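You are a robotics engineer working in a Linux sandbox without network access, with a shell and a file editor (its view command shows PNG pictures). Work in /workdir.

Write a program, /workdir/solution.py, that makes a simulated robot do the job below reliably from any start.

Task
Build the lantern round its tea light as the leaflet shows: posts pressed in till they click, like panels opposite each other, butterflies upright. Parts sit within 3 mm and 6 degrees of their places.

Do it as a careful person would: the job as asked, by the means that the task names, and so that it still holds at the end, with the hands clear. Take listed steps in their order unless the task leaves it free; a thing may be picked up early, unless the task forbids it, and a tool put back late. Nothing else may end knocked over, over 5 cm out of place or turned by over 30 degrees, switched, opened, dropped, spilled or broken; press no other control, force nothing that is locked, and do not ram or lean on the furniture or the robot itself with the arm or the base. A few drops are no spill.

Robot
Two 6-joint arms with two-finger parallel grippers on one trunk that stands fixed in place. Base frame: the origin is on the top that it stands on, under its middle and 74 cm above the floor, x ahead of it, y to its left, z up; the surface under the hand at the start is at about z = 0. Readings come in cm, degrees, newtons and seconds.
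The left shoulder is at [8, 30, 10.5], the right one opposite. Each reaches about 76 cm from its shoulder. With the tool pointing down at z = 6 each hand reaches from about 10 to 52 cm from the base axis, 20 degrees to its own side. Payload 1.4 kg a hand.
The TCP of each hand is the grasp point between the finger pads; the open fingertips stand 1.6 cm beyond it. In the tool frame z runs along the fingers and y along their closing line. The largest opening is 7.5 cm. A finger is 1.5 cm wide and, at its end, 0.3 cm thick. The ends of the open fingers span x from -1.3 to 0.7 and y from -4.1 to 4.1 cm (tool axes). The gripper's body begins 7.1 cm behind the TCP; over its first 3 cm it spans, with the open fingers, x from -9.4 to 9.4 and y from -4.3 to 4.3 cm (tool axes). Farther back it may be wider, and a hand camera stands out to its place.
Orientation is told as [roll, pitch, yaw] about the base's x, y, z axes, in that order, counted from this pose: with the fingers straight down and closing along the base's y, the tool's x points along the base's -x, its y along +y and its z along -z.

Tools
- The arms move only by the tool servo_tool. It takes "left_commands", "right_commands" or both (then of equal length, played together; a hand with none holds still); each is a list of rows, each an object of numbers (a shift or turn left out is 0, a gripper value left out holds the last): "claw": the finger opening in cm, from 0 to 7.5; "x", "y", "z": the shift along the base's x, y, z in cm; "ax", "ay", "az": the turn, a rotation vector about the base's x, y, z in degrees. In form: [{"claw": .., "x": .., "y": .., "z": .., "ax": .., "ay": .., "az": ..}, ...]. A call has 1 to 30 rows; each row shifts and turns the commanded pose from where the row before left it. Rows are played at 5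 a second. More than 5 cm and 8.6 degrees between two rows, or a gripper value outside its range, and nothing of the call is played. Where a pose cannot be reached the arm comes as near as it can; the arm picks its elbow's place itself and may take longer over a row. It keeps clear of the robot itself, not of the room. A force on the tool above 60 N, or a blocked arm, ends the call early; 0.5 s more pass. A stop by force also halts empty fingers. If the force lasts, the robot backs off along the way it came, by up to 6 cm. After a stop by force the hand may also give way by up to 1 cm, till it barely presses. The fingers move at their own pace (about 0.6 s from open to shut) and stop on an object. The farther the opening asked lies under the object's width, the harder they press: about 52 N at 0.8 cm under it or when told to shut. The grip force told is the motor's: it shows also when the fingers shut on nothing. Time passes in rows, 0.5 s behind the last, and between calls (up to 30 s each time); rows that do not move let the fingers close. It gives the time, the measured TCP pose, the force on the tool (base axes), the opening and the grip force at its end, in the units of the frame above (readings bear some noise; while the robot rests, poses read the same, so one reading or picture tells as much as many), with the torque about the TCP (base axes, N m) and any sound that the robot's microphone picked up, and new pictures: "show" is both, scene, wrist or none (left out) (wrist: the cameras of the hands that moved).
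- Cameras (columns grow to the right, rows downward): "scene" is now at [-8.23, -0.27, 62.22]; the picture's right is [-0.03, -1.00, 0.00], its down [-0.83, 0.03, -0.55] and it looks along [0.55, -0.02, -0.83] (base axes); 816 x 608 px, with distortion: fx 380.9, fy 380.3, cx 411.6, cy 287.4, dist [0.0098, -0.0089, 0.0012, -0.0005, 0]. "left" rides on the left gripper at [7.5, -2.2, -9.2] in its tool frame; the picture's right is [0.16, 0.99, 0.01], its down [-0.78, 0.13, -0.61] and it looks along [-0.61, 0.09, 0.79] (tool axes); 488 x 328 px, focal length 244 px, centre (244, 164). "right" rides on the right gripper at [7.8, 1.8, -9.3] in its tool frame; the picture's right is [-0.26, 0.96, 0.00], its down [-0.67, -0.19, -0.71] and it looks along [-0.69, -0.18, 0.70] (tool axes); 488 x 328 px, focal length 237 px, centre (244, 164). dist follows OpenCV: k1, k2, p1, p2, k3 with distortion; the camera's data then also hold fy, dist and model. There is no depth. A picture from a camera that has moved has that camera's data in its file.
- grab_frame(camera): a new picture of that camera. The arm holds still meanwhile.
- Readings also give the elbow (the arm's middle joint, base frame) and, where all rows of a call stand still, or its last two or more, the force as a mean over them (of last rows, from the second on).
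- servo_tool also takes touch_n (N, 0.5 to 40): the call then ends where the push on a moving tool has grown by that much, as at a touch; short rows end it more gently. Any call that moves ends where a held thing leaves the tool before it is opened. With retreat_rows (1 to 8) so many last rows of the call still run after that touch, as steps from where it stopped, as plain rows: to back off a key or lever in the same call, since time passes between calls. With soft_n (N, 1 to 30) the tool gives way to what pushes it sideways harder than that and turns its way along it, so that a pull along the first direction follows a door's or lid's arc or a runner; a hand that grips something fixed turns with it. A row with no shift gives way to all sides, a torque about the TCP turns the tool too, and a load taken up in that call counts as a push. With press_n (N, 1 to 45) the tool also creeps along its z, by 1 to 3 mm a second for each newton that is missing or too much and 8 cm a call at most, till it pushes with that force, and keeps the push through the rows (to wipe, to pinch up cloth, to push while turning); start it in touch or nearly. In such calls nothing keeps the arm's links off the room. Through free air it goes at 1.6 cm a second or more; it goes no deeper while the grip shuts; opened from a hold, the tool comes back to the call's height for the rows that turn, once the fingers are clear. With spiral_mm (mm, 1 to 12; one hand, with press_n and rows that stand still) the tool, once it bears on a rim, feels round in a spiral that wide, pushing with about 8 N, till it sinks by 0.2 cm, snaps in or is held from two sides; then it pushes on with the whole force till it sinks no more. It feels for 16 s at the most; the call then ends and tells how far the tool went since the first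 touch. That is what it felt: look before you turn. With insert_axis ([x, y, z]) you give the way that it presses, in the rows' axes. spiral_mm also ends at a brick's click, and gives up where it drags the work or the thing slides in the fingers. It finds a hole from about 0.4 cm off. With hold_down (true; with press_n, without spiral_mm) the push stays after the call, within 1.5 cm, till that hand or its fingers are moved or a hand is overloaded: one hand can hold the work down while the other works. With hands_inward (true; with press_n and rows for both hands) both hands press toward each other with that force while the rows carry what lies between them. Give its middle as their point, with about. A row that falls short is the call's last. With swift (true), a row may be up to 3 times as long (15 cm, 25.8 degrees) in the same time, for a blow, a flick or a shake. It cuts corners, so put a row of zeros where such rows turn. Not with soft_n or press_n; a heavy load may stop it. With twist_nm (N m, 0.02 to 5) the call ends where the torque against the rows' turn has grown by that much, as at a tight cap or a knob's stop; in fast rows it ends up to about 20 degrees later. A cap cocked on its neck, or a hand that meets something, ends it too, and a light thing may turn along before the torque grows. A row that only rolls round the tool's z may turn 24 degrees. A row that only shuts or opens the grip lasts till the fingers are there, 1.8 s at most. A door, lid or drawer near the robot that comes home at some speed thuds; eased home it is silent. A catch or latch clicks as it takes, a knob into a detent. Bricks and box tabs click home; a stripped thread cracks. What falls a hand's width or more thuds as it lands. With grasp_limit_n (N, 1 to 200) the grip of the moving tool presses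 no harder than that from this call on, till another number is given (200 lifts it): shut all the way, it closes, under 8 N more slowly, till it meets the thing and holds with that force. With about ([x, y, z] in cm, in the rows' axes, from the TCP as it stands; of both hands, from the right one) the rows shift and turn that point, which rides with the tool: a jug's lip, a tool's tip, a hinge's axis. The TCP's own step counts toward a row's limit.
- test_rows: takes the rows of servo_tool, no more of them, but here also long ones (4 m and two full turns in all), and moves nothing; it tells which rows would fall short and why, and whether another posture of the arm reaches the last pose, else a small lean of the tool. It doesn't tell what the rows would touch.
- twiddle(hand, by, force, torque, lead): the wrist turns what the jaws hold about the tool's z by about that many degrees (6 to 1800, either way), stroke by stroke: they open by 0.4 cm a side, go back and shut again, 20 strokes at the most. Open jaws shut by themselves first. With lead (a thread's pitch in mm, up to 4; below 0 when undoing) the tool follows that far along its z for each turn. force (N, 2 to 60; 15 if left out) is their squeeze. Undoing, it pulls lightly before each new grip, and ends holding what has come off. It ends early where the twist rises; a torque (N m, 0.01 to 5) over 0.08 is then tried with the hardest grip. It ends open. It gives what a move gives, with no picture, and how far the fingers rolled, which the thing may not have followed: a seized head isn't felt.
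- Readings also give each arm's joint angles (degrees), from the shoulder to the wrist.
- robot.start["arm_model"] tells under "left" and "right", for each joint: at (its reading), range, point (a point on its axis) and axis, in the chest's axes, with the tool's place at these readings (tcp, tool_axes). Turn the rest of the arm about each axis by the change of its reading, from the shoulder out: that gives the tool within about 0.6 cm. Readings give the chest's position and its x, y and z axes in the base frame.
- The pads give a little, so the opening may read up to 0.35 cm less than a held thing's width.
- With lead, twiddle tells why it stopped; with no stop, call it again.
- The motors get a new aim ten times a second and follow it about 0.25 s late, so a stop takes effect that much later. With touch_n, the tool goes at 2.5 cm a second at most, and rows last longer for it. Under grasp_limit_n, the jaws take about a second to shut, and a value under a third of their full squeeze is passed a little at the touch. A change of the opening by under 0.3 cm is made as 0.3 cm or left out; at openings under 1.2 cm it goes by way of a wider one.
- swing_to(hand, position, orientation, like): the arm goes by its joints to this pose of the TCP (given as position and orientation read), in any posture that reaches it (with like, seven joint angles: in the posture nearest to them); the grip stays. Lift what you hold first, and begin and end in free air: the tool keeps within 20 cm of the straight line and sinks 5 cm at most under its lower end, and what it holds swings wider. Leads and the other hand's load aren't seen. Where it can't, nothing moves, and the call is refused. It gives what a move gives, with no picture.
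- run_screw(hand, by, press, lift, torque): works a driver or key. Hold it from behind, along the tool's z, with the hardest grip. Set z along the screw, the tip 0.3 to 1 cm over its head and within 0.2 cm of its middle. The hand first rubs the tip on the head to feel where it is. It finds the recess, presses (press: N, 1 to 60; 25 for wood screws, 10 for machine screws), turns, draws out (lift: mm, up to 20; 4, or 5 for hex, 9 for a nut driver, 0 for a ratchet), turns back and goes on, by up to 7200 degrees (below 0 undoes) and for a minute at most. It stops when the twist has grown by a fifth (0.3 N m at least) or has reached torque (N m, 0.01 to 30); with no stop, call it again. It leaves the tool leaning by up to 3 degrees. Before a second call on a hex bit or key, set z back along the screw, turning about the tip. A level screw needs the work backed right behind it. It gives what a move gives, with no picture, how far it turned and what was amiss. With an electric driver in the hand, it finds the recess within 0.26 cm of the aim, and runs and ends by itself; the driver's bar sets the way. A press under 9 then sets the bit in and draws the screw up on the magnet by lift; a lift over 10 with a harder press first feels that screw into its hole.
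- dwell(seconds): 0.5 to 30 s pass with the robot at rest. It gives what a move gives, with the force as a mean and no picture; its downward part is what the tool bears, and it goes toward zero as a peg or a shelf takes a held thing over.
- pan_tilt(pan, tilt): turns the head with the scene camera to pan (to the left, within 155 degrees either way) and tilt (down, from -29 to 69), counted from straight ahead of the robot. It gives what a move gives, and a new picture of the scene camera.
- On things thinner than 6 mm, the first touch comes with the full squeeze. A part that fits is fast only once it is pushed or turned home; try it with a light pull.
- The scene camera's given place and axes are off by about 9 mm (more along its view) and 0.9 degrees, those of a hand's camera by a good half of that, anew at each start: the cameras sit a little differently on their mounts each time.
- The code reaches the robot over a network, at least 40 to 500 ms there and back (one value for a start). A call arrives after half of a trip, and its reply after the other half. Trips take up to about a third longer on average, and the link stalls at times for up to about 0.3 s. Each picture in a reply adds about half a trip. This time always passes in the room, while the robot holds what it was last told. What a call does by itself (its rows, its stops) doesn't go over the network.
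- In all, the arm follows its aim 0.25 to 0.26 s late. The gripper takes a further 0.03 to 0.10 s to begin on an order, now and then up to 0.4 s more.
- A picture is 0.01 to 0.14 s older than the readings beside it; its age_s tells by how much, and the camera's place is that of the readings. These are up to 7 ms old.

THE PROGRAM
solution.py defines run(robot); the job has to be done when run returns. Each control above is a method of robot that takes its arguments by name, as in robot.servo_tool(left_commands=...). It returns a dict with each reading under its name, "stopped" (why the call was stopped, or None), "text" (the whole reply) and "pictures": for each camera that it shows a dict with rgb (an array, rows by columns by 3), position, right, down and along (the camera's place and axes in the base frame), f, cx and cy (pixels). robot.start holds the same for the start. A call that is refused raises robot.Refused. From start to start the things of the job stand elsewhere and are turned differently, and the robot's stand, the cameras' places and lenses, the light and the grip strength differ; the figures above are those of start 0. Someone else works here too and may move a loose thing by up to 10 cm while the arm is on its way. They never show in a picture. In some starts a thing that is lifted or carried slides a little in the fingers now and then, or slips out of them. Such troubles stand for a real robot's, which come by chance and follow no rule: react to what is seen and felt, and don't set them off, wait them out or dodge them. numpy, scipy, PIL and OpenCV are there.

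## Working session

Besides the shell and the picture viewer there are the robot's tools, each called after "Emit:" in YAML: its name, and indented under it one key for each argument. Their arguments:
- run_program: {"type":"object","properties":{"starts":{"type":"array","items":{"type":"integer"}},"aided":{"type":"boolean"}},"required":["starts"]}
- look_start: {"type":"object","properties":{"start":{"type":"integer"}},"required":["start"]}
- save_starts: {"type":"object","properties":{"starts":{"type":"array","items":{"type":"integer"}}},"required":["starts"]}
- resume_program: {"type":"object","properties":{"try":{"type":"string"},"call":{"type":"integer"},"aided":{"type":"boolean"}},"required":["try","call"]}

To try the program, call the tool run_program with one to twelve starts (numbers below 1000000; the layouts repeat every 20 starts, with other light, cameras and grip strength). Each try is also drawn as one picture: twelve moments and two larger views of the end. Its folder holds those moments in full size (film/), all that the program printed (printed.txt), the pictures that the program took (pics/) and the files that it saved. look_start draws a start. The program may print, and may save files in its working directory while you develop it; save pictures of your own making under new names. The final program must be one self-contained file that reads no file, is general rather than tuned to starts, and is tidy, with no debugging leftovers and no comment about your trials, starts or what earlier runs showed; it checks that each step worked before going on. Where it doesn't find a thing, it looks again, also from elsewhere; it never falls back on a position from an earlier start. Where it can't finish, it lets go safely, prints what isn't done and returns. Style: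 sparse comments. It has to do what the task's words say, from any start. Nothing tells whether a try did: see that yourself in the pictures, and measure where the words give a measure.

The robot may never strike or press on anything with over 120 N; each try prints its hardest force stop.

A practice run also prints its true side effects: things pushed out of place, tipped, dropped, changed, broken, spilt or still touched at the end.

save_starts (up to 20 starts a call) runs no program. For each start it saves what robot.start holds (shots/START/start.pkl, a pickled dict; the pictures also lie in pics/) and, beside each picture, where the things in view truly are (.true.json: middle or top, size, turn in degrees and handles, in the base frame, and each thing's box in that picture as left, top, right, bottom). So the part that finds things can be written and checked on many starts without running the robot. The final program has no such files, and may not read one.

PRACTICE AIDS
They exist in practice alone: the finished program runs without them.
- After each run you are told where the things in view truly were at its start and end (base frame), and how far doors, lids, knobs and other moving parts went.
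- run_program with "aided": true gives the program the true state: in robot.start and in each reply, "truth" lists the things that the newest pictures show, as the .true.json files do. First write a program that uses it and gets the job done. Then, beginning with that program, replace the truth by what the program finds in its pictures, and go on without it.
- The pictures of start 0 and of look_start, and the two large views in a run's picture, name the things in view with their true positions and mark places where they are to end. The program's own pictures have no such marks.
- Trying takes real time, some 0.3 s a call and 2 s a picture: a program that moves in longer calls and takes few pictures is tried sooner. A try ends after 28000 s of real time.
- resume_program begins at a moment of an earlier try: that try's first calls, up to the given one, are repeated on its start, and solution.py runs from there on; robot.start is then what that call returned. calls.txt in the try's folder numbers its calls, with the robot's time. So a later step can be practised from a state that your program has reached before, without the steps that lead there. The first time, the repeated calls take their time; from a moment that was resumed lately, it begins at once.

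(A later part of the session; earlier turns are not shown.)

```bash
cd /workdir && sed -n 1700,2203p solution.py
```

```text
        room = min(arm.room(q, boxes, openings, False) for q in joints) if free > 2.5 else 0
        stretch = norm(poses[0][:2, 3] - [6, 30 * arm.side]) / 40
        refusals = sum(np.exp(-(norm(joints[0] - q) / 10) ** 2) for q in arm.refused)
        cost = 0.06 * max(0, 9 - free) ** 2 + 10 * max(0, 0.9 - room) ** 2 + stretch ** 2 + refusals
        return np.inf if room < 0.15 else cost

    def facing(self, arm, part, grip, seat):
        """The best of the seat's like turns, with its cost."""
        boxes, rise = self.obstacles(arm, part, later=True), max(2.5 - grip[2, 3], part.rise + 1.5)
        ways = []
        for turn, early in product(part.alike, part.glides):
            T = self.lantern.T @ seat @ turn @ grip
            cost = self.strain(arm, [shift(Z * early) @ T, shift(Z * rise) @ T], boxes, (part.width, part.opening))
            if cost < np.inf and isinstance(part, Post):
                cost += 2 * arm.hampered(T, (inv(grip) @ part.foot)[:3, 3])
            ways.append((cost + early + (early > 0), seat @ turn, joint_room(arm.model.joints(T))))
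        return min(ways, key=lambda way: (way[0], -way[2]))[:2]

    def taking(self, arm, part, grip, boxes):
        """The best of the part's like turns to take it by, with its cost."""
        ways = [(self.strain(arm, [part.T @ turn @ G for G in (grip, poised(grip))], boxes, [part.opening]), turn)
                for turn in part.alike]
        return min(ways, key=first)

    def plan(self, part, seat, arms=None, extra=()):
        """The cost, arm, turn of the part's frame and grip that leave the most room."""
        best = (np.inf,)
        for arm in arms or self.free_arms:
            boxes = [*self.obstacles(arm, part), *extra]
            for effort, grip in sorted(part.grips(), key=first):
                effort += 0.7 * (arm is not self.busy)
                corners = apply(inv(grip), part.outline())
                if effort > best[0] or corners[:, 2].min() < -6.2 or not arm.frames(apply(inv(grip), part.cue), 22):
                    continue
                cost, turn = self.taking(arm, part, grip, boxes)
                if effort + cost < best[0]:
                    cost += effort + self.facing(arm, part, grip, seat)[0]
                    best = min(best, (cost, arm, turn, grip), key=first)
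        return best

    def choose(self, parts, seat):
        """The arm, part and grip for the seat; planned anew if that arm has yet to be calibrated."""
        for _ in range(2):
            plan, part = min(((self.plan(part, seat), part) for part in parts), key=lambda p: p[0][0])
            if len(plan) == 1:
                raise Failed(f"no arm can bring the {part.name} to its place")
            _, arm, turn, grip = plan
            ready = arm.model.ready
            self.engage(arm)
            if ready:
                break
        part.T = part.T @ turn
        return arm, part, grip

    def approach(self, arm, part, grip):
        """Sets the open fingers round the part, once the camera has seen it there; tells whether they got there."""
        arm.claw = part.opening
        for _ in range(3):
            arm.travel(part.T @ poised(grip), self.obstacles(arm))
            if not part.confirm(arm.look(), self.boxes(part, 0.05)):
                if isinstance(part, TeaLight):
                    self.forget(part)
                raise Failed(f"the {part.name} is no longer where it was")
            miss = gap(part.T @ poised(grip), arm.tool)
            if norm(miss[:2]) < 0.8 and norm(miss[3:]) < 5:
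                break
        arm.trim(part.T @ poised(grip), Z, (0.12, 0.12, 0.3, 1, 1, 1))
        arm.line(part.T @ grip, 0.3)
        arm.look()
        arm.trim(part.T @ grip, Z, (0.06, 0.06, 0.12, 0.6, 0.6, 0.8))
        if norm(gap(part.T @ grip, arm.tool)[:3]) > 0.5:
            return False
        if isinstance(part, Lying):
            arm.nod(TOUCH)
        return True

    def take(self, arm, part, grip):
        if self.approach(arm, part, grip):
            arm.grip(0, part.squeeze)
        if abs(arm.opening - part.width * part.k) > 0.4:
            self.let_go(arm, part)
            raise Failed(f"the fingers did not close on the {part.name}")
        hold = inv(arm.tool) @ part.T
        across, upward = Y * np.sign(hold[1, 1]), unit(hold[:3, 2] * [1, 0, 1])
        self.hold = self.grasp = pose(np.array([np.cross(across, upward), across, upward]).T, hold[:3, 3] * [1, 0, 1])
        self.held, self.slid, arm.heard, arm.load = part, 0.0, "", apply(self.hold, part.outline())
        if self.other(arm).offers:
            self.release(self.other(arm))
        else:
            part.origin = part.T
        self.forget(part)
        if part.origin is part.T and not arm.line(shift(Z * part.lift) @ arm.tool):
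            raise Failed(f"the {part.name} did not come up")

    def let_go(self, arm, part):
        arm.relax()
        arm.grip(part.opening)
        self.held, arm.load = None, np.zeros((0, 3))
        arm.line(shift(part.T[:3, 2] * max(1.5, 2.5 - (inv(part.T) @ arm.tool)[2, 3])) @ arm.tool)

    def hang(self, arm, T):
        self.held.T, self.hold = T, inv(arm.tool) @ T
        arm.load = apply(self.hold, self.held.outline())
        slid = (inv(self.grasp) @ self.hold)[2, 3]
        if abs(slid - self.slid) > 0.2:
            self.slid = slid

    def gauge(self, arm, part, view, afar=False):
        """Measures how the part sits between the fingers; tells whether that is known now."""
        part.T = view.tool @ self.grasp @ shift(Z * self.slid)
        if isinstance(part, Post):
            slide = min(part.held().slide(view), -self.slid)
            if abs(slide) > (0.15 if afar else 0.27):
                self.hang(arm, part.T @ shift(Z * slide))
            # Near the base the post mirrors it, and its tip does not stand out.
            if not afar:
                return abs(slide) <= 0.27
        fit = part.held().in_hand(view, self.boxes(margin=0.05))
        if fit.share < 0.55 or fit.count < 10:
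            return False
        self.hang(arm, fit.T)
        return True

    def inspect(self, arm, part):
        """Looks from well above at the lantern, and at the held part against it."""
        for turn in (0, 0, 30, -30):
            view = self.close_up(apply(self.lantern.T, Z * 2.9), part.afar, turn, arm)
            if not self.track(view, self.in_the_way(view.tool)):
                self.find_lantern()
            elif self.gauge(arm, part, view, afar=True):
                return
        raise Failed(f"the {part.name} is not to be seen in the fingers")

    def watch(self, arm, part):
        """Looks where the lantern is; tells whether it is known how the part sits in the fingers."""
        view = arm.look()
        if arm.opening < 0.3 * part.width:
            raise Failed(f"the {part.name} has slipped out")
        if not (self.track(view, self.in_the_way(view.tool))
                or self.track(self.overview(), self.in_the_way(view.tool, 0.3) + arm.boxes(), 0.17)):
            raise Failed("the lantern is no longer where it was")
        return self.gauge(arm, part, view)

    def hover(self, arm, part, target):
        """Brings the part's foot to the target, given in the lantern's frame; false if the part's hold is in doubt."""
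        def goal(height=0.0):
            return shift(Z * height) @ self.lantern.T @ target @ inv(self.hold @ part.foot)

        if norm(gap(goal(0.5), arm.tool)[:3]) > 1.5:
            height = next((z for z in (1.5, 1.0) if joint_room(arm.model.joints(goal(z))) > 1), 0.5)
            arm.travel(goal(height), self.obstacles(arm))
            if not self.watch(arm, part):
                return False
        for _ in range(5):
            foot = self.hold @ part.foot
            miss = gap(goal() @ foot, arm.tool @ foot)
            if (np.abs(miss) < 1.5 * np.array(part.leeway)).all():
                break
            if norm(miss[:3]) > 0.5 or norm(miss[3:]) > 2 or miss[2] > 0.2:
                arm.line(goal(0.25))
            arm.trim(goal(), foot[:3, 3], part.leeway)
            if not self.watch(arm, part):
                return False
        return norm(gap(goal() @ foot, arm.tool @ foot)[:2]) < 0.2

    def enter(self, arm, part, seat):
        """Dips the part into the mouth of its seat, feeling round where it does not go in at once."""
        mouth = shift(Z * part.rise * part.k) @ seat @ part.foot
        bias, misses, sure = np.zeros(3), 0, True

        def depth():
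            return (self.lantern.T @ mouth - arm.tool @ self.hold @ part.foot)[2, 3]

        for _ in range(14):
            if not sure:
                self.inspect(arm, part)
            rate = arm.rates((self.hold @ part.foot)[:3, 3])[:3, 1]
            feel = rot(Z * 137.5 * misses)[0] * 0.05 * np.sqrt(max(0, misses - 1))
            sure = self.hover(arm, part, shift((0.25 * rate / rate[2] + bias + feel) @ self.lantern.T[:3, :3]) @ mouth)
            if sure:
                for extra in (1.3, 1.8):
                    if depth() < part.bite + 0.05:
                        angle = (part.dip - depth()) / -rate[2] + extra
                        arm.nod([*np.linspace(1.2, angle, 4), angle, angle])
                sure = self.watch(arm, part)
                if depth() > part.bite and (isinstance(part, Post) or self.lower(arm, part, seat)):
                    return
                if isinstance(part, Post) and abs(depth()) < 0.4:
                    # Touch tells what the picture cannot: how far along the line of sight the peg is.
                    ray = (arm.tool @ (self.hold @ part.foot - arm.model.mount))[:3, 3]
                    bias = -depth() * ray / ray[2]
                misses += 1
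                sure = sure and misses % 3 > 0
            arm.relax()
            arm.line(shift(Z * max(0.3, depth() + 0.6)) @ arm.tool)
        raise Failed(f"the {part.name} does not go in")

    def lower(self, arm, part, seat):
        """Slides the part down in stages, as far as the hand has room; tells whether it got far enough."""
        def left():
            return (arm.tool @ self.hold - self.lantern.T @ seat)[2, 3]

        T, boxes, openings = self.lantern.T @ seat @ inv(self.hold), self.obstacles(arm), (part.width, part.opening)
        early = next((z for z in part.glides if arm.room(arm.reach(shift(Z * z) @ T), boxes, openings, False) > 0.2),
                     part.glides[-1])
        for height in np.linspace(left(), early or -0.35, int(abs(left() - early) / 1.6) + 2)[1:]:
            arm.line(shift(Z * height) @ T)
            if left() > max(height, -0.2) + 0.6:
                return left() < part.glides[-1] / 2
        return True

    def click(self, arm, point, travel):
        """Pushes ever harder till the fingers slip or the part is heard to snap in; tells whether it was."""
        q, level = arm.reach(shift(-Z * travel) @ arm.tool), apply(arm.tool, point)[2] - travel
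        for force in range(6, 55, 6):
            if arm.clicked or apply(arm.tool, point)[2] < level - 0.4 - 0.02 * force or not arm.bear(q, point, force):
                break
        arm.relax()
        return arm.clicked

    def push_down(self, part, seat):
        """Presses a standing part home with the shut fingertips; tells whether it clicked."""
        top, tip, ways = part.T[:3, 3], np.array([0.45, 0, 1.6]), []
        for arm, turn, lean in product(self.arms, (0, 40, -40), (4, 10, 18, 26, 34)):
            T = upright(top + Z * 0.3, arm.bearing(top) + turn) @ pinch([0, 0, 0], lean, tip)
            cost = self.strain(arm, [T, shift(Z * 1.5) @ T], self.obstacles(arm, part), [0])
            if cost < np.inf:
                cost += 3 * arm.hampered(T, tip) + lean / 15 + abs(turn) / 80 + (arm is not self.busy)
                ways.append((cost, arm, T))
        if not ways:
            return False
        _, arm, T = min(ways, key=first)
        self.engage(arm)
        arm.grip(0)
        arm.travel(shift(Z * 1.2) @ T, self.obstacles(arm))
        for _ in range(2):
            arm.look()
            arm.trim(T, tip, (0.05, 0.05, 0.12, 2, 2, 3))
        arm.heard = ""
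        arm.nod(TOUCH)
        self.click(arm, tip, apply(arm.tool, tip)[2] - seat[2, 3])
        arm.line(shift(Z * 1.5) @ T)
        return arm.clicked

    def seated(self, arm, part, seat):
        """Measures the part against its place, from up to three sides."""
        views, needed = [], 1 + isinstance(part, TeaLight)
        model = part.held() if isinstance(part, TeaLight) else part
        for turn in (None, 40, -40, 0):
            views.append(arm.look() if turn is None else self.close_up(part.T[:3, 3] - Z * 2, 24, turn, arm))
            self.track(views[-1])
            place = self.lantern.T @ seat
            fit = model.fit(views[-needed:], place, self.boxes(part, 0.05), part.play)
            off = gap(inv(place) @ fit.T, np.eye(4))
            off[2] = max(off[2], 0)
            if len(views) >= needed and part.convinces(fit, views[0]) and norm(off[:3]) < 0.28 and norm(off[3:]) < 5:
                return True
        return False

    def stations(self, giver, lying, grip):
        """Poses in which the giver can hold the part out in free air, the easiest for both arms first."""
        taker, part, ways = self.other(giver), lying.part, []
        places = product((18, 26, 34), range(-20, 21, 8), (9, 13, 17))
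        for (x, y, z), yaw, slope in product(places, range(0, 360, 20), (90, 70, 50)):
            T = pose(rot(Z * yaw) @ rot(-Y * slope), [x, y, z])
            free = joint_room(giver.model.joints(T @ grip))
            if free > 7:
                grips = [T @ lying.standing @ turn @ poised(pinch(-Z, 15)) for turn in part.alike]
                free = min(free, 18, max(joint_room(taker.model.joints(G)) for G in grips))
                if free > 5:
                    ways.append((abs(y) / 8 - free - slope / 10, T))
        boxes = self.obstacles(giver, lying, later=True)
        for _, T in sorted(ways, key=first):
            if min(giver.room(giver.reach(T @ grip), boxes, [lying.opening], False),
                   clearance(apply(T, lying.outline()), boxes).min()) > 2:
                yield T

    def plan_offer(self, lying, seat):
        """The arm, turn and grip that pick a lying part up, and its pose for the hand-over, if there is one."""
        part, picks, level = lying.part, [], lying.T[2, 3] - lying.height + 0.3
        for giver, turn, (effort, grip) in product(self.arms, lying.alike, lying.grips()):
            poses = [lying.T @ turn @ shift(Z * z) @ grip for z in (0, lying.lift)]
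            cost = self.strain(giver, poses, above(self.obstacles(giver, lying), level), [lying.opening])
            if cost < np.inf:
                picks.append((effort + cost, giver, turn, grip))
        if not picks:
            raise Failed(f"the {lying.name} lies where it cannot be picked up")
        tried, best = [], (np.inf, *min(picks, key=first)[1:], None)
        for cost, giver, turn, grip in sorted(picks, key=first):
            tried.append((giver, grip[1, 1] > 0))
            if tried.count(tried[-1]) in (1, 3, 6) and cost + 4 < best[0]:
                for station in islice(self.stations(giver, lying, grip), 0, 18, 3):
                    part.T = station @ lying.standing
                    giving = giver.boxes(giver.reach(station @ grip), lying.width)
                    taking = self.plan(part, seat, [self.other(giver)], giving)[0]
                    best = min(best, (cost + taking, giver, turn, grip, station), key=first)
        return best[1:]

    def retrieve(self, part, seat):
        """Finds a part that has fallen over; unless it leans steeply, one hand holds it out for the other."""
        lying = part.lying = part.lying or part.fallen()
        for arm in self.arms:
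            if not arm.model.ready:
                self.engage(arm)
        guises = (lying, part) if isinstance(part, Post) else (lying,)
        if self.find_loose(*guises) is part:
            return
        for turn in (-35, 35):
            view = self.close_up(lying.T[:3, 3], 23, turn)
            if lying.confirm(view, self.standing(0.05)):
                lying.sighting = view
        part.T, part.spread, part.sighting = lying.T @ lying.standing, (0.5, 0.5, 0.2, 4, 4, 4), None
        self.forget(lying)
        if self.plan(part, seat)[0] < np.inf:
            self.things.append(part)
            return
        self.things.append(lying)
        giver, turn, grip, station = self.plan_offer(lying, seat)
        lying.T = lying.T @ turn
        self.engage(giver)
        self.take(giver, lying, grip)
        if station is None:
            self.set_down(giver, lying)
            raise Failed(f"the {lying.name} could not be handed over as it lay")
        giver.travel(station @ inv(self.hold), self.obstacles(giver))
        part.T = giver.tool @ self.hold @ lying.standing
        self.things.append(part)
        self.held, giver.offers = None, lying
        for turn in (0, 40, -40):
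            view = self.close_up(part.T[:3, 3], 18, turn)
            if part.spot(view, 2, self.standing(0.05)):
                part.sighting = view
                return
        raise Failed(f"the {part.name} is not to be seen in the other hand")

    def release(self, giver):
        giver.grip(giver.offers.opening)
        giver.offers, giver.load = None, np.zeros((0, 3))
        if joint_room(giver.model.joints(giver.tool @ shift(-Z * 3))) > 1:
            giver.line(giver.tool @ shift(-Z * 3))
        giver.travel(giver.parking, self.obstacles(giver) + self.busy.boxes())

    def source(self, parts):
        """Those of the parts that a close look finds in the rack or the lantern, as they stand now."""
        parts = [part for part in parts if part in self.rack.parts + self.lantern.parts]
        for turn in (0, 0, 40, -40) * bool(parts):
            middle = np.mean([part.T[:3, 3] for part in parts], 0)
            view = self.close_up(middle, 21, turn, None if turn else self.busy)
            found = [part for part in parts if part.spot(view, part.span, self.boxes(part, 0.05))]
            if found:
                return found
            if parts[0].origin is None:
                self.find_rack()
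        return []

    def fetch(self, parts, seat):
        found = self.source(parts)
        if not found:
            self.forget(parts[0])
            if isinstance(parts[0], (Post, Panel)):
                self.retrieve(parts[0], seat)
            else:
                self.find_loose(parts[0])
        self.take(*self.choose(found or parts[:1], seat))

    def put(self, arm, part, seat):
        """Brings the held part home and lets go; gives the seat, turned as the part is."""
        self.inspect(arm, part)
        seat = self.facing(arm, part, inv(self.hold), seat)[1]
        self.enter(arm, part, seat)
        if isinstance(part, Post):
            part.clicked = self.click(arm, (self.hold @ part.foot)[:3, 3], (arm.tool @ self.hold)[2, 3] - seat[2, 3])
        self.placed, part.T = part, self.lantern.T @ seat
        self.lantern.parts.append(part)
        self.let_go(arm, part)
        return seat

    def finish(self, arm, part, seat):
        """Makes sure that the part is home; one that lies amiss is left to be taken again."""
        seated = self.seated(arm, part, seat)
        if isinstance(part, Post):
            if seated and not part.clicked:
                part.clicked = self.push_down(part, seat)
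                if not part.clicked:
                    raise Failed("the post did not click")
            seated = part.clicked
        if not seated:
            self.placed = None
            raise Failed(f"the {part.name} is not in its place")

    def back_off(self, seat=None):
        """Notes where a part that has slipped out is likeliest to be, and brings the hands back to a plain state."""
        arm, part = self.busy, self.held
        arm.relax()
        if part and arm.opening < 0.3 * part.width:
            self.held, arm.load = None, np.zeros((0, 3))
            if isinstance(part, Lying):
                self.things.append(part)
            elif seat is not None and norm((arm.tool @ self.hold - self.lantern.T @ seat)[:2, 3]) < 4:
                self.placed, part.T = part, self.lantern.T @ seat
                self.lantern.parts.append(part)
            elif isinstance(part, (Post, Panel)):
                part.T = part.origin
                self.rack.parts.append(part)
        for _ in range(6):
            higher = shift(Z * 2) @ arm.tool
            if arm.room(arm.q, [*self.boxes(), TABLE]) > 1.2 or joint_room(arm.model.joints(higher)) < 1:
                break
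            arm.line(higher)
        for giver in self.arms:
            if giver.offers:
                self.engage(giver)
                self.forget(giver.offers.part)
                self.held, giver.offers = giver.offers, None
                return self.back_off()
        if isinstance(self.held, Lying):
            self.set_down(arm, self.held)

    def build_in(self, parts, seat):
        """Builds one of the parts in, and takes the work up again where something goes wrong."""
        self.placed = None
        for attempt in range(9):
            try:
                if attempt:
                    self.back_off(seat)
                if self.held and attempt % 4 == 3:
                    self.set_down(self.busy, self.held, self.held.origin)
                if not self.held and not self.placed:
                    fresh = [part for part in parts if part.origin is None]
                    stray = [part for part in parts if part.origin is not None]
                    self.fetch(fresh or stray if attempt % 3 == 2 else stray[-1:] or fresh, seat)
                if self.held:
                    seat = self.put(self.busy, self.held, seat)
                return self.finish(self.busy, self.placed, seat)
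            except (Failed, ValueError, self.robot.Refused) as trouble:
                reason = str(trouble)
        raise Failed(reason)

    def panel_steps(self):
        """Gives each panel its side, like ones opposite, as suits the arms best."""
        panels = sorted(self.rack.parts, key=lambda part: part.colour != "teal")
        sides = [upright([0, 0, 0], yaw) @ shift(np.array([0, SOCKET, BASE_TOP + Panel.height]) * self.lantern.k)
                 for yaw in (0, 90, 180, 270)]
        costs = np.array([[min(99, self.plan(panel, side)[0]) for side in sides] for panel in panels])
        orders = [np.array([a, a + 2, a + b, a + b + 2]) % 4 for a in range(4) for b in (1, 3)]
        order = min(orders, key=lambda order: np.sum(costs[range(4), order] ** 2))
        return [([panel], sides[k]) for panel, k in zip(panels, order)]

    def steps(self):
        k = self.lantern.k
        yield [self.tea_light], shift(Z * (BASE_TOP + TeaLight.height) * k)
        sockets = [shift((corner * SOCKET + Z * POST_TOP) * k) for corner in CORNERS]
        posts = [part for part in self.rack.parts if isinstance(part, Post)]
        for socket in sorted(sockets, key=lambda T: -norm((self.lantern.T @ T)[:2, 3] - [0, 20])):
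            yield [post for post in posts if post not in self.lantern.parts], socket
        yield from self.panel_steps()
        yield [self.roof], shift(Z * (POST_TOP - Roof.rise + Roof.height) * k)

    def build(self, to_do):
        self.survey()
        for parts, seat in self.steps():
            self.build_in(parts, seat)
            to_do.remove(parts[0].name)

    def set_down(self, arm, part, *places):
        """Sets the held part down at one of the places, or else on a free spot."""
        grip, boxes = inv(self.hold), above(self.obstacles(arm), 0)
        spots = [MIDDLE + [x, y * arm.side, part.height + 0.1] for y in range(-6, 36, 6) for x in (-12, -6, 2, 10)]
        free = [upright(spot, arm.bearing(spot) + turn) for spot in spots for turn in (0, 80, -80)
                if clearance(spot[None] * [1, 1, 0], boxes)[0] > 7]
        for part.T in (*places, *free):
            if self.strain(arm, [part.T @ grip, shift(Z * part.lift) @ part.T @ grip], boxes, [part.opening]) < np.inf:
                break
        arm.travel(shift(Z * part.lift) @ part.T @ grip, self.obstacles(arm))
        for height in (0.7, 0.5):
            arm.look()
            arm.trim(shift(Z * part.lift * height) @ part.T @ grip, (self.hold @ part.foot)[:3, 3], part.leeway)
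        arm.line(part.T @ grip, 0.3)
        (self.rack.parts if isinstance(part, (Post, Panel)) else self.things).append(part)
        self.let_go(arm, part)

    def leave(self):
        if self.busy:
            self.back_off()
            if self.held:
                self.set_down(self.busy, self.held, self.held.origin)
            self.park(self.busy)


def run(robot):
    to_do = ["tea light"] + ["post"] * 4 + ["teal panel"] * 2 + ["purple panel"] * 2 + ["roof"]
    builder = None
    try:
        builder = Builder(robot)
        builder.build(to_do)
    except Exception as trouble:
        print(f"Stopped: {trouble}. Not built in: {', '.join(to_do)}.")
    try:
        if builder:
            builder.leave()
    except Exception as trouble:
        print(f"The hands are not cleared away: {trouble}.")
    if not to_do:
        print("The lantern is built.")
```

View /workdir/runs/031_start111/film.png

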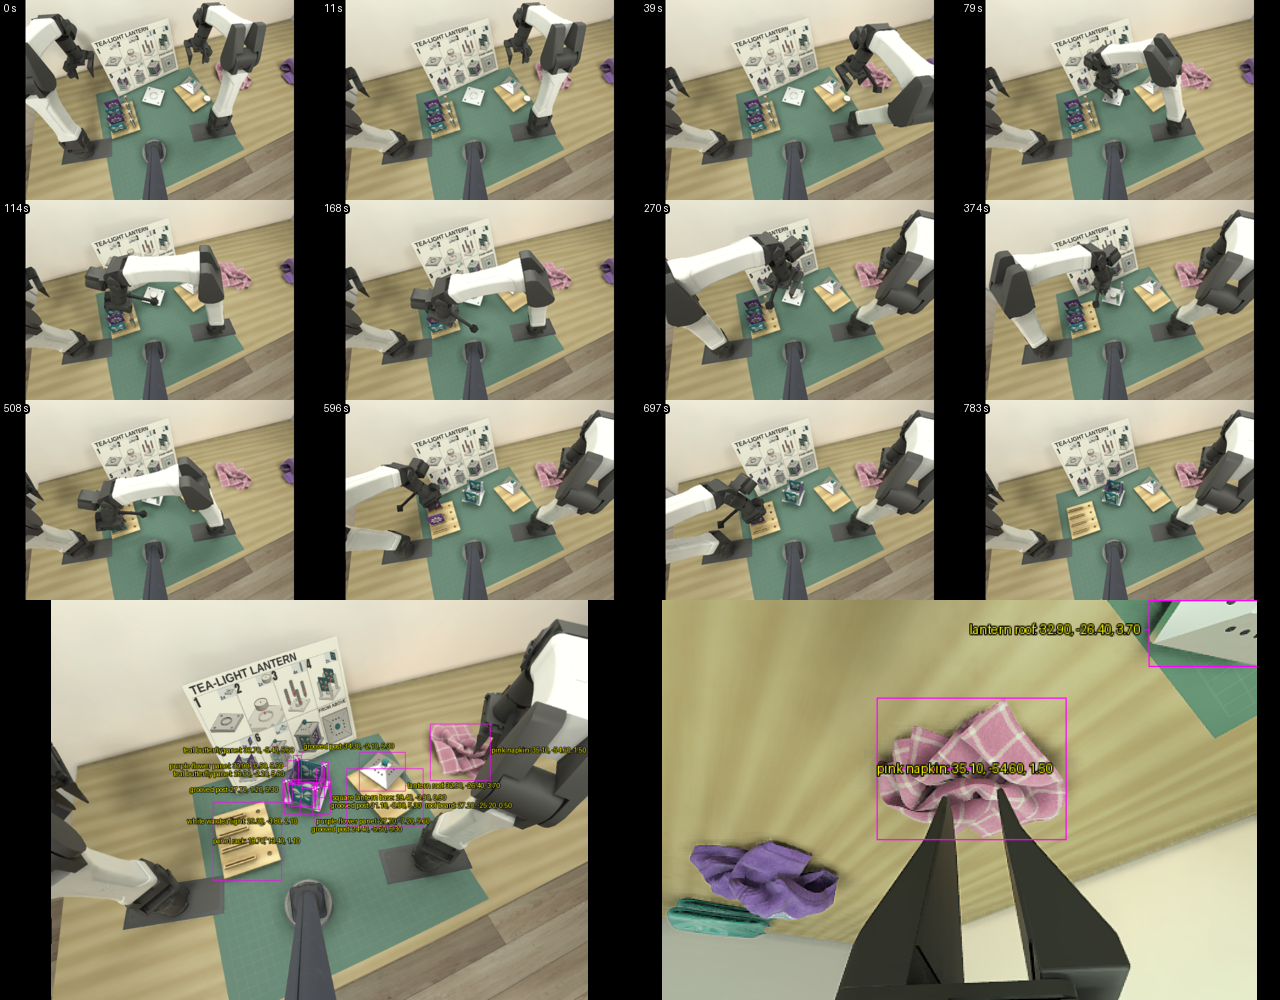

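```bash
cd /workdir && sed -n 1172,1456p solution.py
```

```text
# ---------------------------------------------------------------- moving an arm

MAST = [([0, 0, 0], [5.7, 5.7, 4]), ([0, 0, 0], [4, 4, 11]), ([-8, 0, 30], [10, 4, 36])]


class Failed(Exception):
    """A step that did not work."""


@lru_cache(None)
def hand_points(*openings):
    points = []
    for z in (1.6, 1.0, 0.4, -0.3, -1.1, -2, -3, -4.2, -5.6):
        back = -0.45 - 0.87 * (1.6 - z)
        thick = np.interp(z, [-5, -1.24, 1.6], [2.3, 0.73, 0.28])
        points += [[x, s * (opening / 2 + y), z] for x in np.linspace(back, 0.55, 2 + int(-back))
                   for y in (0, thick) for s in (1, -1) for opening in openings]
    return np.vstack([points, box_points([9.4, 4.3, 0], 1.5) - Z * 7.1,
                      box_points([10.2, 5, 1.2], 3.5) + [0.8, 0, -11.3]])


class Arm:
    """Drives one arm by its joints, allowing for their friction."""

    DRAG = np.array([0.35, 0.75, 0.9, 0.7, 0.7, 0.7])
    BREAKAWAY = np.array([1.2, 1.7, 1.9, 1.2, 1.0, 1.3])
    YIELD = np.array([0.45, 0.8, 0.8, 0.45, 0.45, 0.45])
    STIFFNESS = np.array([80.0, 80, 80, 10, 10, 10])
    SUBSETS = (np.arange(1, 64)[:, None] >> np.arange(6)) % 2 > 0

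    def __init__(self, robot, hand, mat):
        self.robot, self.hand, self.side, self.mat = robot, hand, SIDE[hand], mat
        read = read_pose(robot.start, hand)
        self.lens = View(robot.grab_frame(camera=hand)["pictures"][hand])
        self.model = Calibration(self.side, inv(read) @ self.lens.told)
        self.q = self.aim = inverse(self.side, read)
        self.lead = np.outer([-1, 1], self.DRAG)
        self.breakaway = np.outer([1, 1], self.BREAKAWAY)
        self.claw = 7.5
        self.load = np.zeros((0, 3))
        self.offers = None
        self.drift = np.inf
        self.refused = []
        self.heard = ""
        self.note(robot.start)

    @property
    def tool(self):
        return self.model.tool(self.q)

    @property
    def parking(self):
        return self.model.stand @ tool_pose([26, 44 * self.side, 17], 30 * self.side, 12)

    @property
    def parked(self):
        return self.model.joints(self.parking)

    @property
    def mast(self):
        return [(self.model.stand @ shift(at), half) for at, half in MAST]

    @property
    def clicked(self):
        return "snap" in self.heard or "click" in self.heard

    @property
    def slack(self):
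        """The command that leaves every joint where it is."""
        return self.q + self.lead.mean(0)

    def bearing(self, point):
        return np.degrees(np.arctan2(point[1] - 30 * self.side, point[0] - 6))

    def rates(self, point, q=None):
        """How a point of the tool moves and turns with each joint."""
        q = self.q if q is None else q
        return (carry(self.model.tool(q)[:3, :3] @ point) @ np.kron(np.eye(2), self.model.stand[:3, :3])
                @ jacobian(self.side, q + self.model.x[:6]))

    def frames(self, points, margin):
        """Whether points given in the tool's frame fall within the hand camera's picture."""
        self.lens.T = self.model.mount
        return self.lens.inside(self.lens.project(points), margin).all()

    def note(self, reply, way=()):
        q = inverse(self.side, read_pose(reply, self.hand))
        q = np.delete(reply[self.hand + "_joint angles"], 2) if q is None else q
        for step in np.diff([self.q, *way[:-1], q], axis=0):
            self.model.moved(step)
        self.q, self.reply = q, reply
        self.opening = reply[self.hand + "_opening"]
        self.force = np.array(reply.get(self.hand + "_mean force", reply[self.hand + "_force"]))
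        self.heard += reply["text"].lower()

    def play(self, aims, way=(), **options):
        """Plays joint commands, a row each (more where one is too long); tells whether all ran."""
        rows, steps = [], []
        for a, b in zip([self.aim, *aims], aims):
            g = gap(forward(self.side, b), forward(self.side, a))
            n = int(max(norm(g[:3]) / 4.5, norm(g[3:]) / 8)) + 1
            between = np.linspace(a, b, n + 1)
            for p, q in zip(between, between[1:]):
                g = gap(forward(self.side, q), forward(self.side, p))
                rows.append(dict(zip(("x", "y", "z", "ax", "ay", "az", "claw"), map(float, [*g, self.claw]))))
                steps.append(q)
        for k in range(0, len(rows), 30):
            reply = self.robot.servo_tool(**{self.hand + "_commands": rows[k:k + 30]}, **options)
            short = re.search(r"out of reach.*?row (\d+)", reply["text"])
            if reply["stopped"] or short:
                self.note(reply)
                self.aim = self.q if reply["stopped"] else [self.aim, *steps[k:]][int(short[1]) - 1]
                self.refused += [self.q] * bool(short)
                self.drift = np.inf
                return False
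            self.aim = steps[k:k + 30][-1]
            self.drift += 1
        self.note(reply, way)
        return True

    def follow(self, way):
        """Goes through the joint angles, each joint's command leading by what its friction takes."""
        way = np.array(way)
        speed = np.diff([self.q, *way], axis=0)
        sense = np.clip(speed / 0.05, -1, 1) * (np.ptp([self.q, *way], axis=0) > 0.25)
        aims = way + self.lead.mean(0) + sense * np.diff(self.lead, axis=0)[0] / 2
        if not self.play([*aims, aims[-1]], way):
            return False
        last = speed[-4:]
        for j in np.nonzero((np.abs(last.sum(0)) > 1.5) & (np.abs(sense[-4:].mean(0)) > 0.99))[0]:
            k = int(last[-1, j] > 0)
            self.lead[k, j] += 0.3 * np.clip(self.aim[j] - self.q[j] - self.lead[k, j], -0.5, 0.5)
        return True

    def anchor(self):
        """Resets the robot's command, which drifts from aim call by call; for free air only."""
        T = forward(self.side, self.aim)
        angles = Rotation.from_matrix(T[:3, :3] @ DOWN).as_euler("xyz", degrees=True)
        self.note(self.robot.swing_to(hand=self.hand, position=T[:3, 3].tolist(), orientation=angles.tolist(),
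                                      like=np.insert(self.aim, 2, 0).tolist()))
        self.drift = 0

    def room(self, q, boxes, openings=(), laden=True):
        """The least distance between the boxes and the arm with its load."""
        places, _, T = chain(self.side, q + self.model.x[:6])
        hand = np.vstack([hand_points(*openings or [round(max(self.opening, self.claw), 1)])] + [self.load] * laden)
        points = apply(T, hand)
        limbs = np.vstack([np.linspace(places[2], places[3], 7), places[4], apply(T, [-4.4, 0, -12.5])])
        far = clearance(apply(self.model.stand, np.vstack([points, limbs])), boxes)
        far[len(points):] -= 4.5
        trunk = np.vstack([np.linspace(places[1], places[2], 12)[:-2], places[0] - Z * 3, places[0] - Z * 8])
        body, camera = points[hand[:, 0] < 1.5], apply(T, self.model.told_mount[:3, 3] + [0.3, 0, -2.8])
        return min(far.min(), norm(body[:, None] - trunk).min() - 5.7, norm(camera - trunk).min() - 6.9)

    def boxes(self, q=None, opening=None):
        q, half = self.q if q is None else q, (self.opening if opening is None else opening) / 2
        places, turns, T = chain(self.side, q + self.model.offsets(q))
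        boxes = [(T @ shift([0.5, 0, -10]), [10, 4.5, 3]), (T @ shift([-4.4, 0, -15]), [3.5, 3.5, 5]),
                 (T @ pose(rot(Y * 41), [-2.7, 0, -3.3]), [1.5, half + 0.8, 5.2]),
                 (T @ shift([-1.5, 0, -4.8]), [2.1, half + 2.3, 2.4]), (shift(places[0] - Z * 3), [4.3, 4.3, 7.5])]
        for a, b in zip(places[1:4], places[2:5]):
            axes = np.array([unit(b - a), turns[1], np.cross(unit(b - a), turns[1])]).T
            boxes.append((pose(axes, (a + b) / 2), [norm(b - a) / 2 + 3, 4, 5]))
        return [(self.model.stand @ T, np.add(half, 0.5)) for T, half in boxes]

    def spaced(self, stops):
        way = []
        for a, b in zip(stops, stops[1:]):
            g = np.abs(jacobian(self.side, (a + b) / 2) @ (b - a))
            n = int(max(norm(g[:3]) / 2.0, norm(g[3:]) / 6, np.abs(b - a).max() / 6)) + 1
            way += list(np.linspace(a, b, n + 1)[1:])
        return way

    def route(self, goal, boxes):
        """The shortest of some raised and drawn-in ways that keeps clear of the boxes."""
        ends = [self.room(q, boxes) for q in (self.q, goal)]
        tips = [forward(self.side, q)[:3, 3] for q in (self.q, goal)]
        lifts = [[0, -up - back, 1.2 * back, min(up, 18) * bool(len(self.load)) - 0.3 * back, 0, 0]
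                 for up in (0, 6, 13, 22, 34) for back in (0, 12, 25, -15)]
        raised = [np.minimum(q + np.array(lifts), np.maximum(q, HIGH - 2.5)) for q in (self.q, goal)]
        ways = [[self.q, a, b, goal] for a, b in product(*raised)]
        ways.sort(key=lambda w: np.abs(np.diff(w, axis=0))[:, 1:3].sum() + norm(w[1] - w[0]) + norm(w[3] - w[2]))
        best = (-99.0, None)
        for stops in ways:
            if min(map(joint_room, stops[1:3])) < min(2, joint_room(self.q), joint_room(goal)):
                continue
            way, worst = self.spaced([q for q, p in zip(stops, [None] + stops) if p is None or norm(q - p) > 0]), 0.0
            for q in way:
                tip = forward(self.side, q)[:3, 3]
                need = min(2.0, *(end - 0.3 + 0.1 * norm(tip - p) for end, p in zip(ends, tips)))
                worst = min(worst, self.room(q, boxes) - need)
                if worst < best[0]:
                    break
            if worst >= 0:
                return way
            best = max(best, (worst, way), key=first)
        if best[0] < -1.0:
            raise Failed(f"the {self.hand} arm has no clear way")
        return best[1]

    def reach(self, T):
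        q = None if T is None else self.model.joints(T)
        if joint_room(q) < 0.5:
            raise Failed(f"a pose is out of the {self.hand} arm's reach")
        return q

    def travel(self, T, boxes):
        if self.drift > 20:
            self.anchor()
        goal = self.reach(T)
        way = [self.q] + self.route(goal, boxes)
        easing = [goal + (way[-2] - goal) * share for share in (0.45, 0.15, 0)]
        if not self.follow(way[1:-1] + easing):
            raise Failed(f"the {self.hand} arm was stopped on its way")

    def line(self, T, step=0.6):
        start = self.tool
        g = gap(T, start)
        n = int(max(norm(g[:3]) / step, norm(g[3:]) / 3)) + 2
        offset = self.q - self.reach(start) if joint_room(self.q) > 1 else 0
        return self.follow([self.reach(nudge(start, g * k / n)) + offset for k in range(1, n + 1)])

    def tap(self, dq):
        """Moves joints by a fraction of a degree, with a brief push that just breaks them loose."""
        before, rest, at = self.q, self.slack, ((dq > 0).astype(int), np.arange(6))
        dq = np.clip(dq, -0.8, 0.8)
        push = np.sign(dq) * self.breakaway[at] + dq / self.YIELD
        if not self.play([rest, rest + push, rest + dq, rest + dq]):
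            return False
        went = (self.q - before) * np.sign(dq)
        short = np.where(went < 0.025, np.abs(dq) + 0.08, np.abs(dq) - went) * (dq != 0)
        self.breakaway[at] = np.clip(self.breakaway[at] + 0.5 * short / self.YIELD, 0.4, 3.0)
        return True

    def trim(self, T, point, leeway):
        """Taps till the tool's point is as at T, within the leeway (3 shifts, 3 turns)."""
        def expected_miss(dq):
            scatter = 0.08 * self.YIELD * (dq != 0) + 0.15 * np.abs(dq)
            return np.sum((miss - J @ dq) ** 2) + np.sum((J * scatter) ** 2)

        for _ in range(14):
            miss = gap(T @ shift(point), self.tool @ shift(point)) / leeway
            J = self.rates(point) / np.array(leeway)[:, None]
            plans = [np.linalg.solve((J * s).T @ (J * s) + 0.3 * np.eye(6), (J * s).T @ miss) for s in self.SUBSETS]
            if np.abs(miss).max() < 1 or not self.tap(min(plans, key=expected_miss)):
                return

    def nod(self, angles):
        """Moves the shoulder alone, so that friction holds the other joints exactly where they are."""
        rest = self.slack
        return self.play([rest + np.eye(6)[1] * angle for angle in angles])

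    def beyond(self, q, point, force):
        """The command with which the tool's point, held up at q, pushes straight down with that force."""
        torque = -np.degrees(self.rates(point, q)[2]) / 100 * force
        return q + self.lead.mean(0) + np.degrees(torque / self.STIFFNESS)

    def hampered(self, T, point):
        """How far a hard push at T would take the command beyond what the robot allows."""
        aim = self.beyond(self.model.joints(T), point, 48)
        return max(0, 0.5 - self.room(aim, self.mast, [1], False), -joint_room(aim) / 3)

    def bear(self, q, point, force):
        aim = np.clip(q - self.q + self.beyond(self.q, point, force), LOW + 0.3, HIGH - 0.3)
        done = self.play([*np.linspace(self.aim, aim, 4)[1:], aim, aim])
        return done

    def relax(self):
        self.play(list(np.linspace(self.aim, self.slack, 4)[1:]))

    def grip(self, opening, force=200):
        self.claw = opening
        self.play([self.slack] * 7, grasp_limit_n=force)

    def look(self, landmark=None):
        self.play([self.slack], show="wrist")
        view = View(self.reply["pictures"][self.hand])
        if not self.model.ready and not len(self.load):
            self.model.see_fingers(view, self.opening)
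        view.T, view.tool = self.model.mount, np.eye(4)
        view.hidden = hand_mask(view, self.opening)
        self.model.place(view, self.q, self.mat, landmark)
        return view
```

```bash
cd /workdir && sed -n 1,158p solution.py; sed -n 360,522p solution.py; ls runs/031_start111; grep -n "None" solution.py | wc -l
```

```text
"""Builds the tea-light lantern: tea light, four posts, two teal panels, two purple panels, roof.

The cutting mat's grid tells where each camera truly is, and edge models of the parts are fitted to the pictures.
Lengths are in cm and angles in degrees; poses are 4 x 4 matrices, with z = 0 on the mat.
"""

import re
from functools import lru_cache
from itertools import islice, product

import cv2
import numpy as np
from scipy.spatial.transform import Rotation

# ---------------------------------------------------------------- geometry

X, Y, Z = np.eye(3)
DOWN = np.diag([-1.0, 1.0, -1.0])
SIDE = {"left": 1, "right": -1}
LOW = np.array([-148.0, -88, 23, -88, 2, -118])
HIGH = np.array([173.0, 118, 175, 88, 178, 118])
LINKS = np.array([[2, 0, 0], [0, 0, 26.4], [-6, 0, 24.5], [0, 0, 7.4], [0, 0, 0], [4.4, 0, 16.63]])


def first(option):
    return option[0]


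def norm(v):
    return np.linalg.norm(v, axis=-1)


def unit(v):
    v = np.asarray(v, float)
    return v / np.maximum(norm(v), 1e-12)[..., None]


def wrap(a, period=360.0):
    return (a + period / 2) % period - period / 2


def rot(v):
    return cv2.Rodrigues(np.radians(np.asarray(v, float)))[0]


def rotvec(R):
    return Rotation.from_matrix(R).as_rotvec(degrees=True)


def pose(R, p):
    T = np.eye(4)
    T[:3, :3], T[:3, 3] = R, p
    return T


def shift(p):
    return pose(np.eye(3), p)


def upright(p, yaw):
    return pose(rot(Z * yaw), p)


def turned(yaw):
    return upright(0, yaw)


def inv(T):
    return pose(T[:3, :3].T, -T[:3, :3].T @ T[:3, 3])


def apply(T, points):
    return np.asarray(points, float) @ T[:3, :3].T + T[:3, 3]


def nudge(T, d):
    return pose(rot(d[3:6]) @ T[:3, :3], T[:3, 3] + d[:3])


def gap(A, B):
    """The shift and turn that nudge B to A."""
    return np.r_[A[:3, 3] - B[:3, 3], rotvec(A[:3, :3] @ B[:3, :3].T)]


def heading(T):
    return np.degrees(np.arctan2(T[1, 0], T[0, 0]))


def tool_pose(p, yaw, lean):
    return pose(rot(Z * yaw) @ rot(-Y * lean) @ DOWN, p)


def block(middle, half):
    return np.array(list(product((-1, 1), repeat=3))) * half + middle


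def box_points(half, step):
    axes = [np.linspace(-h, h, int(np.ceil(2 * h / step)) + 1) for h in half]
    return np.stack(np.meshgrid(*axes), -1).reshape(-1, 3)


def clearance(points, boxes):
    """How far each point is from the nearest box; a box is a pose with half sizes."""
    least = np.full(len(points), 99.0)
    for T, half in boxes:
        d = np.abs(apply(inv(T), points)) - half
        least = np.minimum(least, norm(np.maximum(d, 0)) + np.minimum(d.max(1), 0))
    return least


def chain(side, q):
    """Joint places, joint axes and the tool's pose."""
    axes = (-side * Z, Y, Y, Y, -side * X, -side * Z)
    R, p = np.eye(3), np.array([6.0, 30.0 * side, 10.5])
    places, turns = [], []
    for axis, angle, link in zip(axes, q - np.array([0, 0, 0, 0, 90, 0]), LINKS):
        places.append(p)
        turns.append(R @ axis)
        R = R @ rot(axis * angle)
        p = p + R @ link
    return np.array(places), np.array(turns), pose(R, p)


def forward(side, q):
    return chain(side, q)[2]


def jacobian(side, q):
    places, turns, T = chain(side, q)
    return np.vstack([np.radians(np.cross(turns, T[:3, 3] - places)).T, turns.T])


def inverse(side, T):
    """Joint angles with the elbow up, or None beyond the arm's length."""
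    w = apply(T, -LINKS[5]) - [6.0, 30.0 * side, 10.5]
    swing = np.degrees(np.arctan2(w[1], w[0]))
    R = rot(-Z * swing) @ T[:3, :3]
    pitch = np.degrees(np.arctan2(R[0, 2], R[2, 2])) % 360
    R = rot(-Y * pitch) @ R
    tilt = np.degrees(np.arctan2(-R[1, 2], R[2, 2]))
    roll = np.degrees(np.arctan2(-R[0, 1], R[0, 0]))
    out = np.hypot(w[0], w[1]) - 2 - 7.4 * np.sin(np.radians(pitch))
    up = w[2] - 7.4 * np.cos(np.radians(pitch))
    upper, fore = norm(LINKS[1]), norm(LINKS[2])
    c = (out ** 2 + up ** 2 - upper ** 2 - fore ** 2) / (2 * upper * fore)
    if abs(c) > 0.985:
        return None
    bend = np.arccos(c)
    shoulder = np.degrees(np.arctan2(out, up) - np.arctan2(fore * np.sin(bend), upper + fore * c))
    elbow = np.degrees(bend + np.arctan2(6, 24.5))
    return np.array([-side * swing, shoulder, elbow, pitch - shoulder - elbow, 90 - side * tilt, -side * roll])


def joint_room(q):
    """The degrees left to the nearest limit; those that stretch the elbow gain little reach, and count half."""
    return -99.0 if q is None else float(np.minimum((q - LOW) * [1, 1, 0.5, 1, 1, 1], HIGH - q).min())


# ---------------------------------------------------------------- where an arm truly is


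def read_pose(reply, hand):
    R = Rotation.from_euler("xyz", reply[hand + "_orientation"], degrees=True).as_matrix()
    return pose(R @ DOWN, reply[hand + "_position"])


def carry(arm):
    """How a small shift and turn look from a point that lies arm away."""
    A = np.eye(6)
    A[:3, 3:] = np.radians(np.cross(np.eye(3), arm)).T
    return A


def finger_edges(opening):
    edges = []
    for s in (1, -1):
        tip, knee, root, nail, heel, back = np.array(
            [[0.51, 0.28, 1.53], [0.587, 0.734, -1.24], [0.59, 2.313, -5], [0.51, 0, 1.53],
             [-0.85, 0.02, 1.14], [-4.46, 0.21, -3]]) * [1, s, 1] + Y * s * opening / 2
        edges += [[tip, knee, tip + Y * s], [knee, root, knee + Y * s], [nail, tip, tip + Z]]
        edges += [[heel, back, heel - Y * s]] * (opening > 2.5)
    return np.array(edges)


def hand_mask(view, opening):
    mask = np.zeros((view.h, view.w), np.uint8)
    blade = np.array([[0.55, 0, 1.6], [0.55, 0.3, 1.6], [-0.5, 0, 1.6],
                      [0.6, 0.75, -1.2], [-7.5, 0.4, -7], [0.6, 0, -7]])
    heel = np.array([[0.6, 0.75, -1.2], [0.6, 2.4, -5], [0.7, 2.7, -7.2], [0.6, 0, -7], [0.6, 0, -1.2]])
    parts = [part * [1, s, 1] + Y * s * opening / 2 for part in (blade, heel) for s in (1, -1)]
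    for part in parts + [[[0.9, y, z] for y in (-6.5, 6.5) for z in (-6.7, -12)]]:
        cv2.fillConvexPoly(mask, cv2.convexHull(view.project(apply(view.tool, part)).round().astype(np.int32)), 1)
    return grow(mask, 2).astype(np.float32)


class Calibration:
    """Joint offsets, camera mount, stand and wrist sag, filtered from the hand camera's true poses."""

    SPREAD = np.r_[1.5, 0.6, 0.7, 3, 3, 3, [0.6] * 3, [0.4] * 3, 2.5, 2.5, 1, 0.3, 0.6, 1.5, 0.012, 0.012]
    SLOP = np.array([0.1, 0.05, 0.05, 0.1, 0.1, 0.08])

    def __init__(self, side, mount):
        self.side, self.told_mount = side, mount
        self.x = np.r_[np.zeros(16), -0.9, 0, 0.035, 0.05]
        self.P = np.diag(self.SPREAD ** 2)
        self.play, self.backlash = np.zeros(6), np.array([0.14, 0.05, 0.03, 0.03, 0.08, 0.08])
        self.last_q, self.last_flank, self.leftover = np.zeros((3, 6))
        self.fixes = 0

    @property
    def ready(self):
        return self.fixes >= 4

    @property
    def mount(self):
        return nudge(self.told_mount, self.x[6:12])

    @property
    def stand(self):
        return pose(rot(self.x[15:18]), self.x[12:15])

    def see_fingers(self, view, opening):
        """Learns the camera's mount from the fingers' outline."""
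        kept, view.T = view.T, np.eye(4)
        grey = view.colour.mean(2)
        x = self.x[6:12].copy()

        def edges(m):
            return apply(inv(nudge(self.told_mount, m)), finger_edges(opening))

        rough = Sight(view, edges, blur(np.minimum(grey, 115), 2.0))
        rough.lay(x)
        steps = np.mgrid[-10:11, -10:11, -10:11].reshape(3, -1).T * 0.17
        uv = view.project(rough.points(x)[::2] - (steps @ self.told_mount[:3, :3])[:, None])
        x[:3] += steps[np.argmax(rough.slopes(uv, rough.normal[::2]).sum(1))]
        fit = Fit([Sight(view, lambda m: edges(np.r_[m, x[3:]]), grey)], x[:3], [1] * 3, (4, 2))
        fit = Fit([Sight(view, edges, grey)], np.r_[fit.x, x[3:]], [1] * 6, (2, 1.5, 1.5))
        view.T = kept
        if fit.share < 0.7:
            return
        gain = self.P[:, 6:12] @ np.linalg.inv(self.P[6:12, 6:12] + 4 * fit.cover + np.eye(6) * 0.03 ** 2)
        self.x += gain @ (fit.x - self.x[6:12])
        self.P -= gain @ self.P[6:12]

    def moved(self, dq):
        self.play = np.clip(self.play - dq, -self.backlash, self.backlash)

    def learn_backlash(self, q, surprise):
        flank = self.play / self.backlash
        if norm(q - self.last_q) < 6:
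            crossed = flank - self.last_flank
            self.backlash = np.clip(self.backlash + crossed * np.clip(surprise, -0.4, 0.4) / 12, 0.01, 0.3)
            self.play = flank * self.backlash

    def levers(self, q):
        places, turns, T = chain(self.side, q)
        return (turns * np.cross(apply(T, [-3, 0, -11]) - places, -Z)).sum(1)[3:5]

    def offsets(self, q, local=True):
        d = self.x[:6] + self.play
        d[3:5] += self.x[18:] * self.levers(q)
        return d + local * self.leftover * np.exp(-(norm(q - self.last_q) / 40) ** 2)

    def tool(self, q, local=True):
        return self.stand @ forward(self.side, q + self.offsets(q, local))

    def joints(self, T):
        q = inverse(self.side, inv(self.stand) @ T)
        return None if q is None else q - self.offsets(q - self.x[:6])

    def camera(self, q):
        """The camera's pose and how it changes with the unknowns."""
        tool = self.tool(q, False)
        T = tool @ self.mount
        J = np.zeros((6, 20))
        J[:, :6] = (carry(T[:3, 3] - tool[:3, 3]) @ np.kron(np.eye(2), self.stand[:3, :3])
                    @ jacobian(self.side, q + self.offsets(q, False)))
        J[:, 6:12] = np.kron(np.eye(2), tool[:3, :3])
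        J[:, 12:18] = carry(T[:3, 3] - self.x[12:15])
        J[:, 18:] = J[:, 3:5] * self.levers(q)
        return T, J

    def learn(self, q, seen, noise):
        """Takes in a measured pose of the camera, unless it is past belief; tells whether it did."""
        T, J = self.camera(q)
        slop = (J[:, :6] * self.SLOP ** 2) @ J[:, :6].T + np.eye(6) * 0.025 ** 2
        surprise = gap(seen, T) @ np.linalg.solve(J @ self.P @ J.T + slop + noise, gap(seen, T))
        if surprise > 150:
            return False
        doubt = (slop + noise) * max(1.0, surprise / 10) ** 2 * (1 if norm(q - self.last_q) > 10 else 30)
        before = self.x.copy()
        for _ in range(3):
            gain = self.P @ J.T @ np.linalg.inv(J @ self.P @ J.T + doubt)
            self.x = before + gain @ (gap(seen, T) + J @ (self.x - before))
            T, J = self.camera(q)
        keep = np.eye(20) - gain @ J
        self.P = keep @ self.P @ keep.T + gain @ doubt @ gain.T
        T = nudge(T, slop @ np.linalg.solve(slop + noise, gap(seen, T)))
        true = inverse(self.side, inv(self.stand) @ T @ inv(self.mount))
        if true is not None:
            self.learn_backlash(q, true - q - self.offsets(q))
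            self.last_q, self.last_flank = q, self.play / self.backlash
            self.leftover = true - q - self.offsets(q, False)
        self.fixes += 1
        return True

    def place(self, view, q, mat, landmark=None):
        """Gives the view its true pose; the landmark settles which of the grid's cells are in view."""
        view.T, view.located = self.camera(q)[0], False
        found = Grid(view).locate(inv(mat) @ view.T)
        if found:
            view.T = mat @ found[0]
            view.tool = view.T @ inv(self.mount)
            cells = landmark(view) if landmark else np.zeros(3)
            turn = np.kron(np.eye(2), mat[:3, :3])
            noise = turn @ np.linalg.inv(found[1] + np.eye(6)) @ turn.T
            view.located = cells is not None and self.learn(q, shift(cells) @ view.T, noise)
        view.tool = self.tool(q)
        view.T = view.tool @ self.mount


calls.txt
film
film.png
pics
printed.txt
solution.py
80
```

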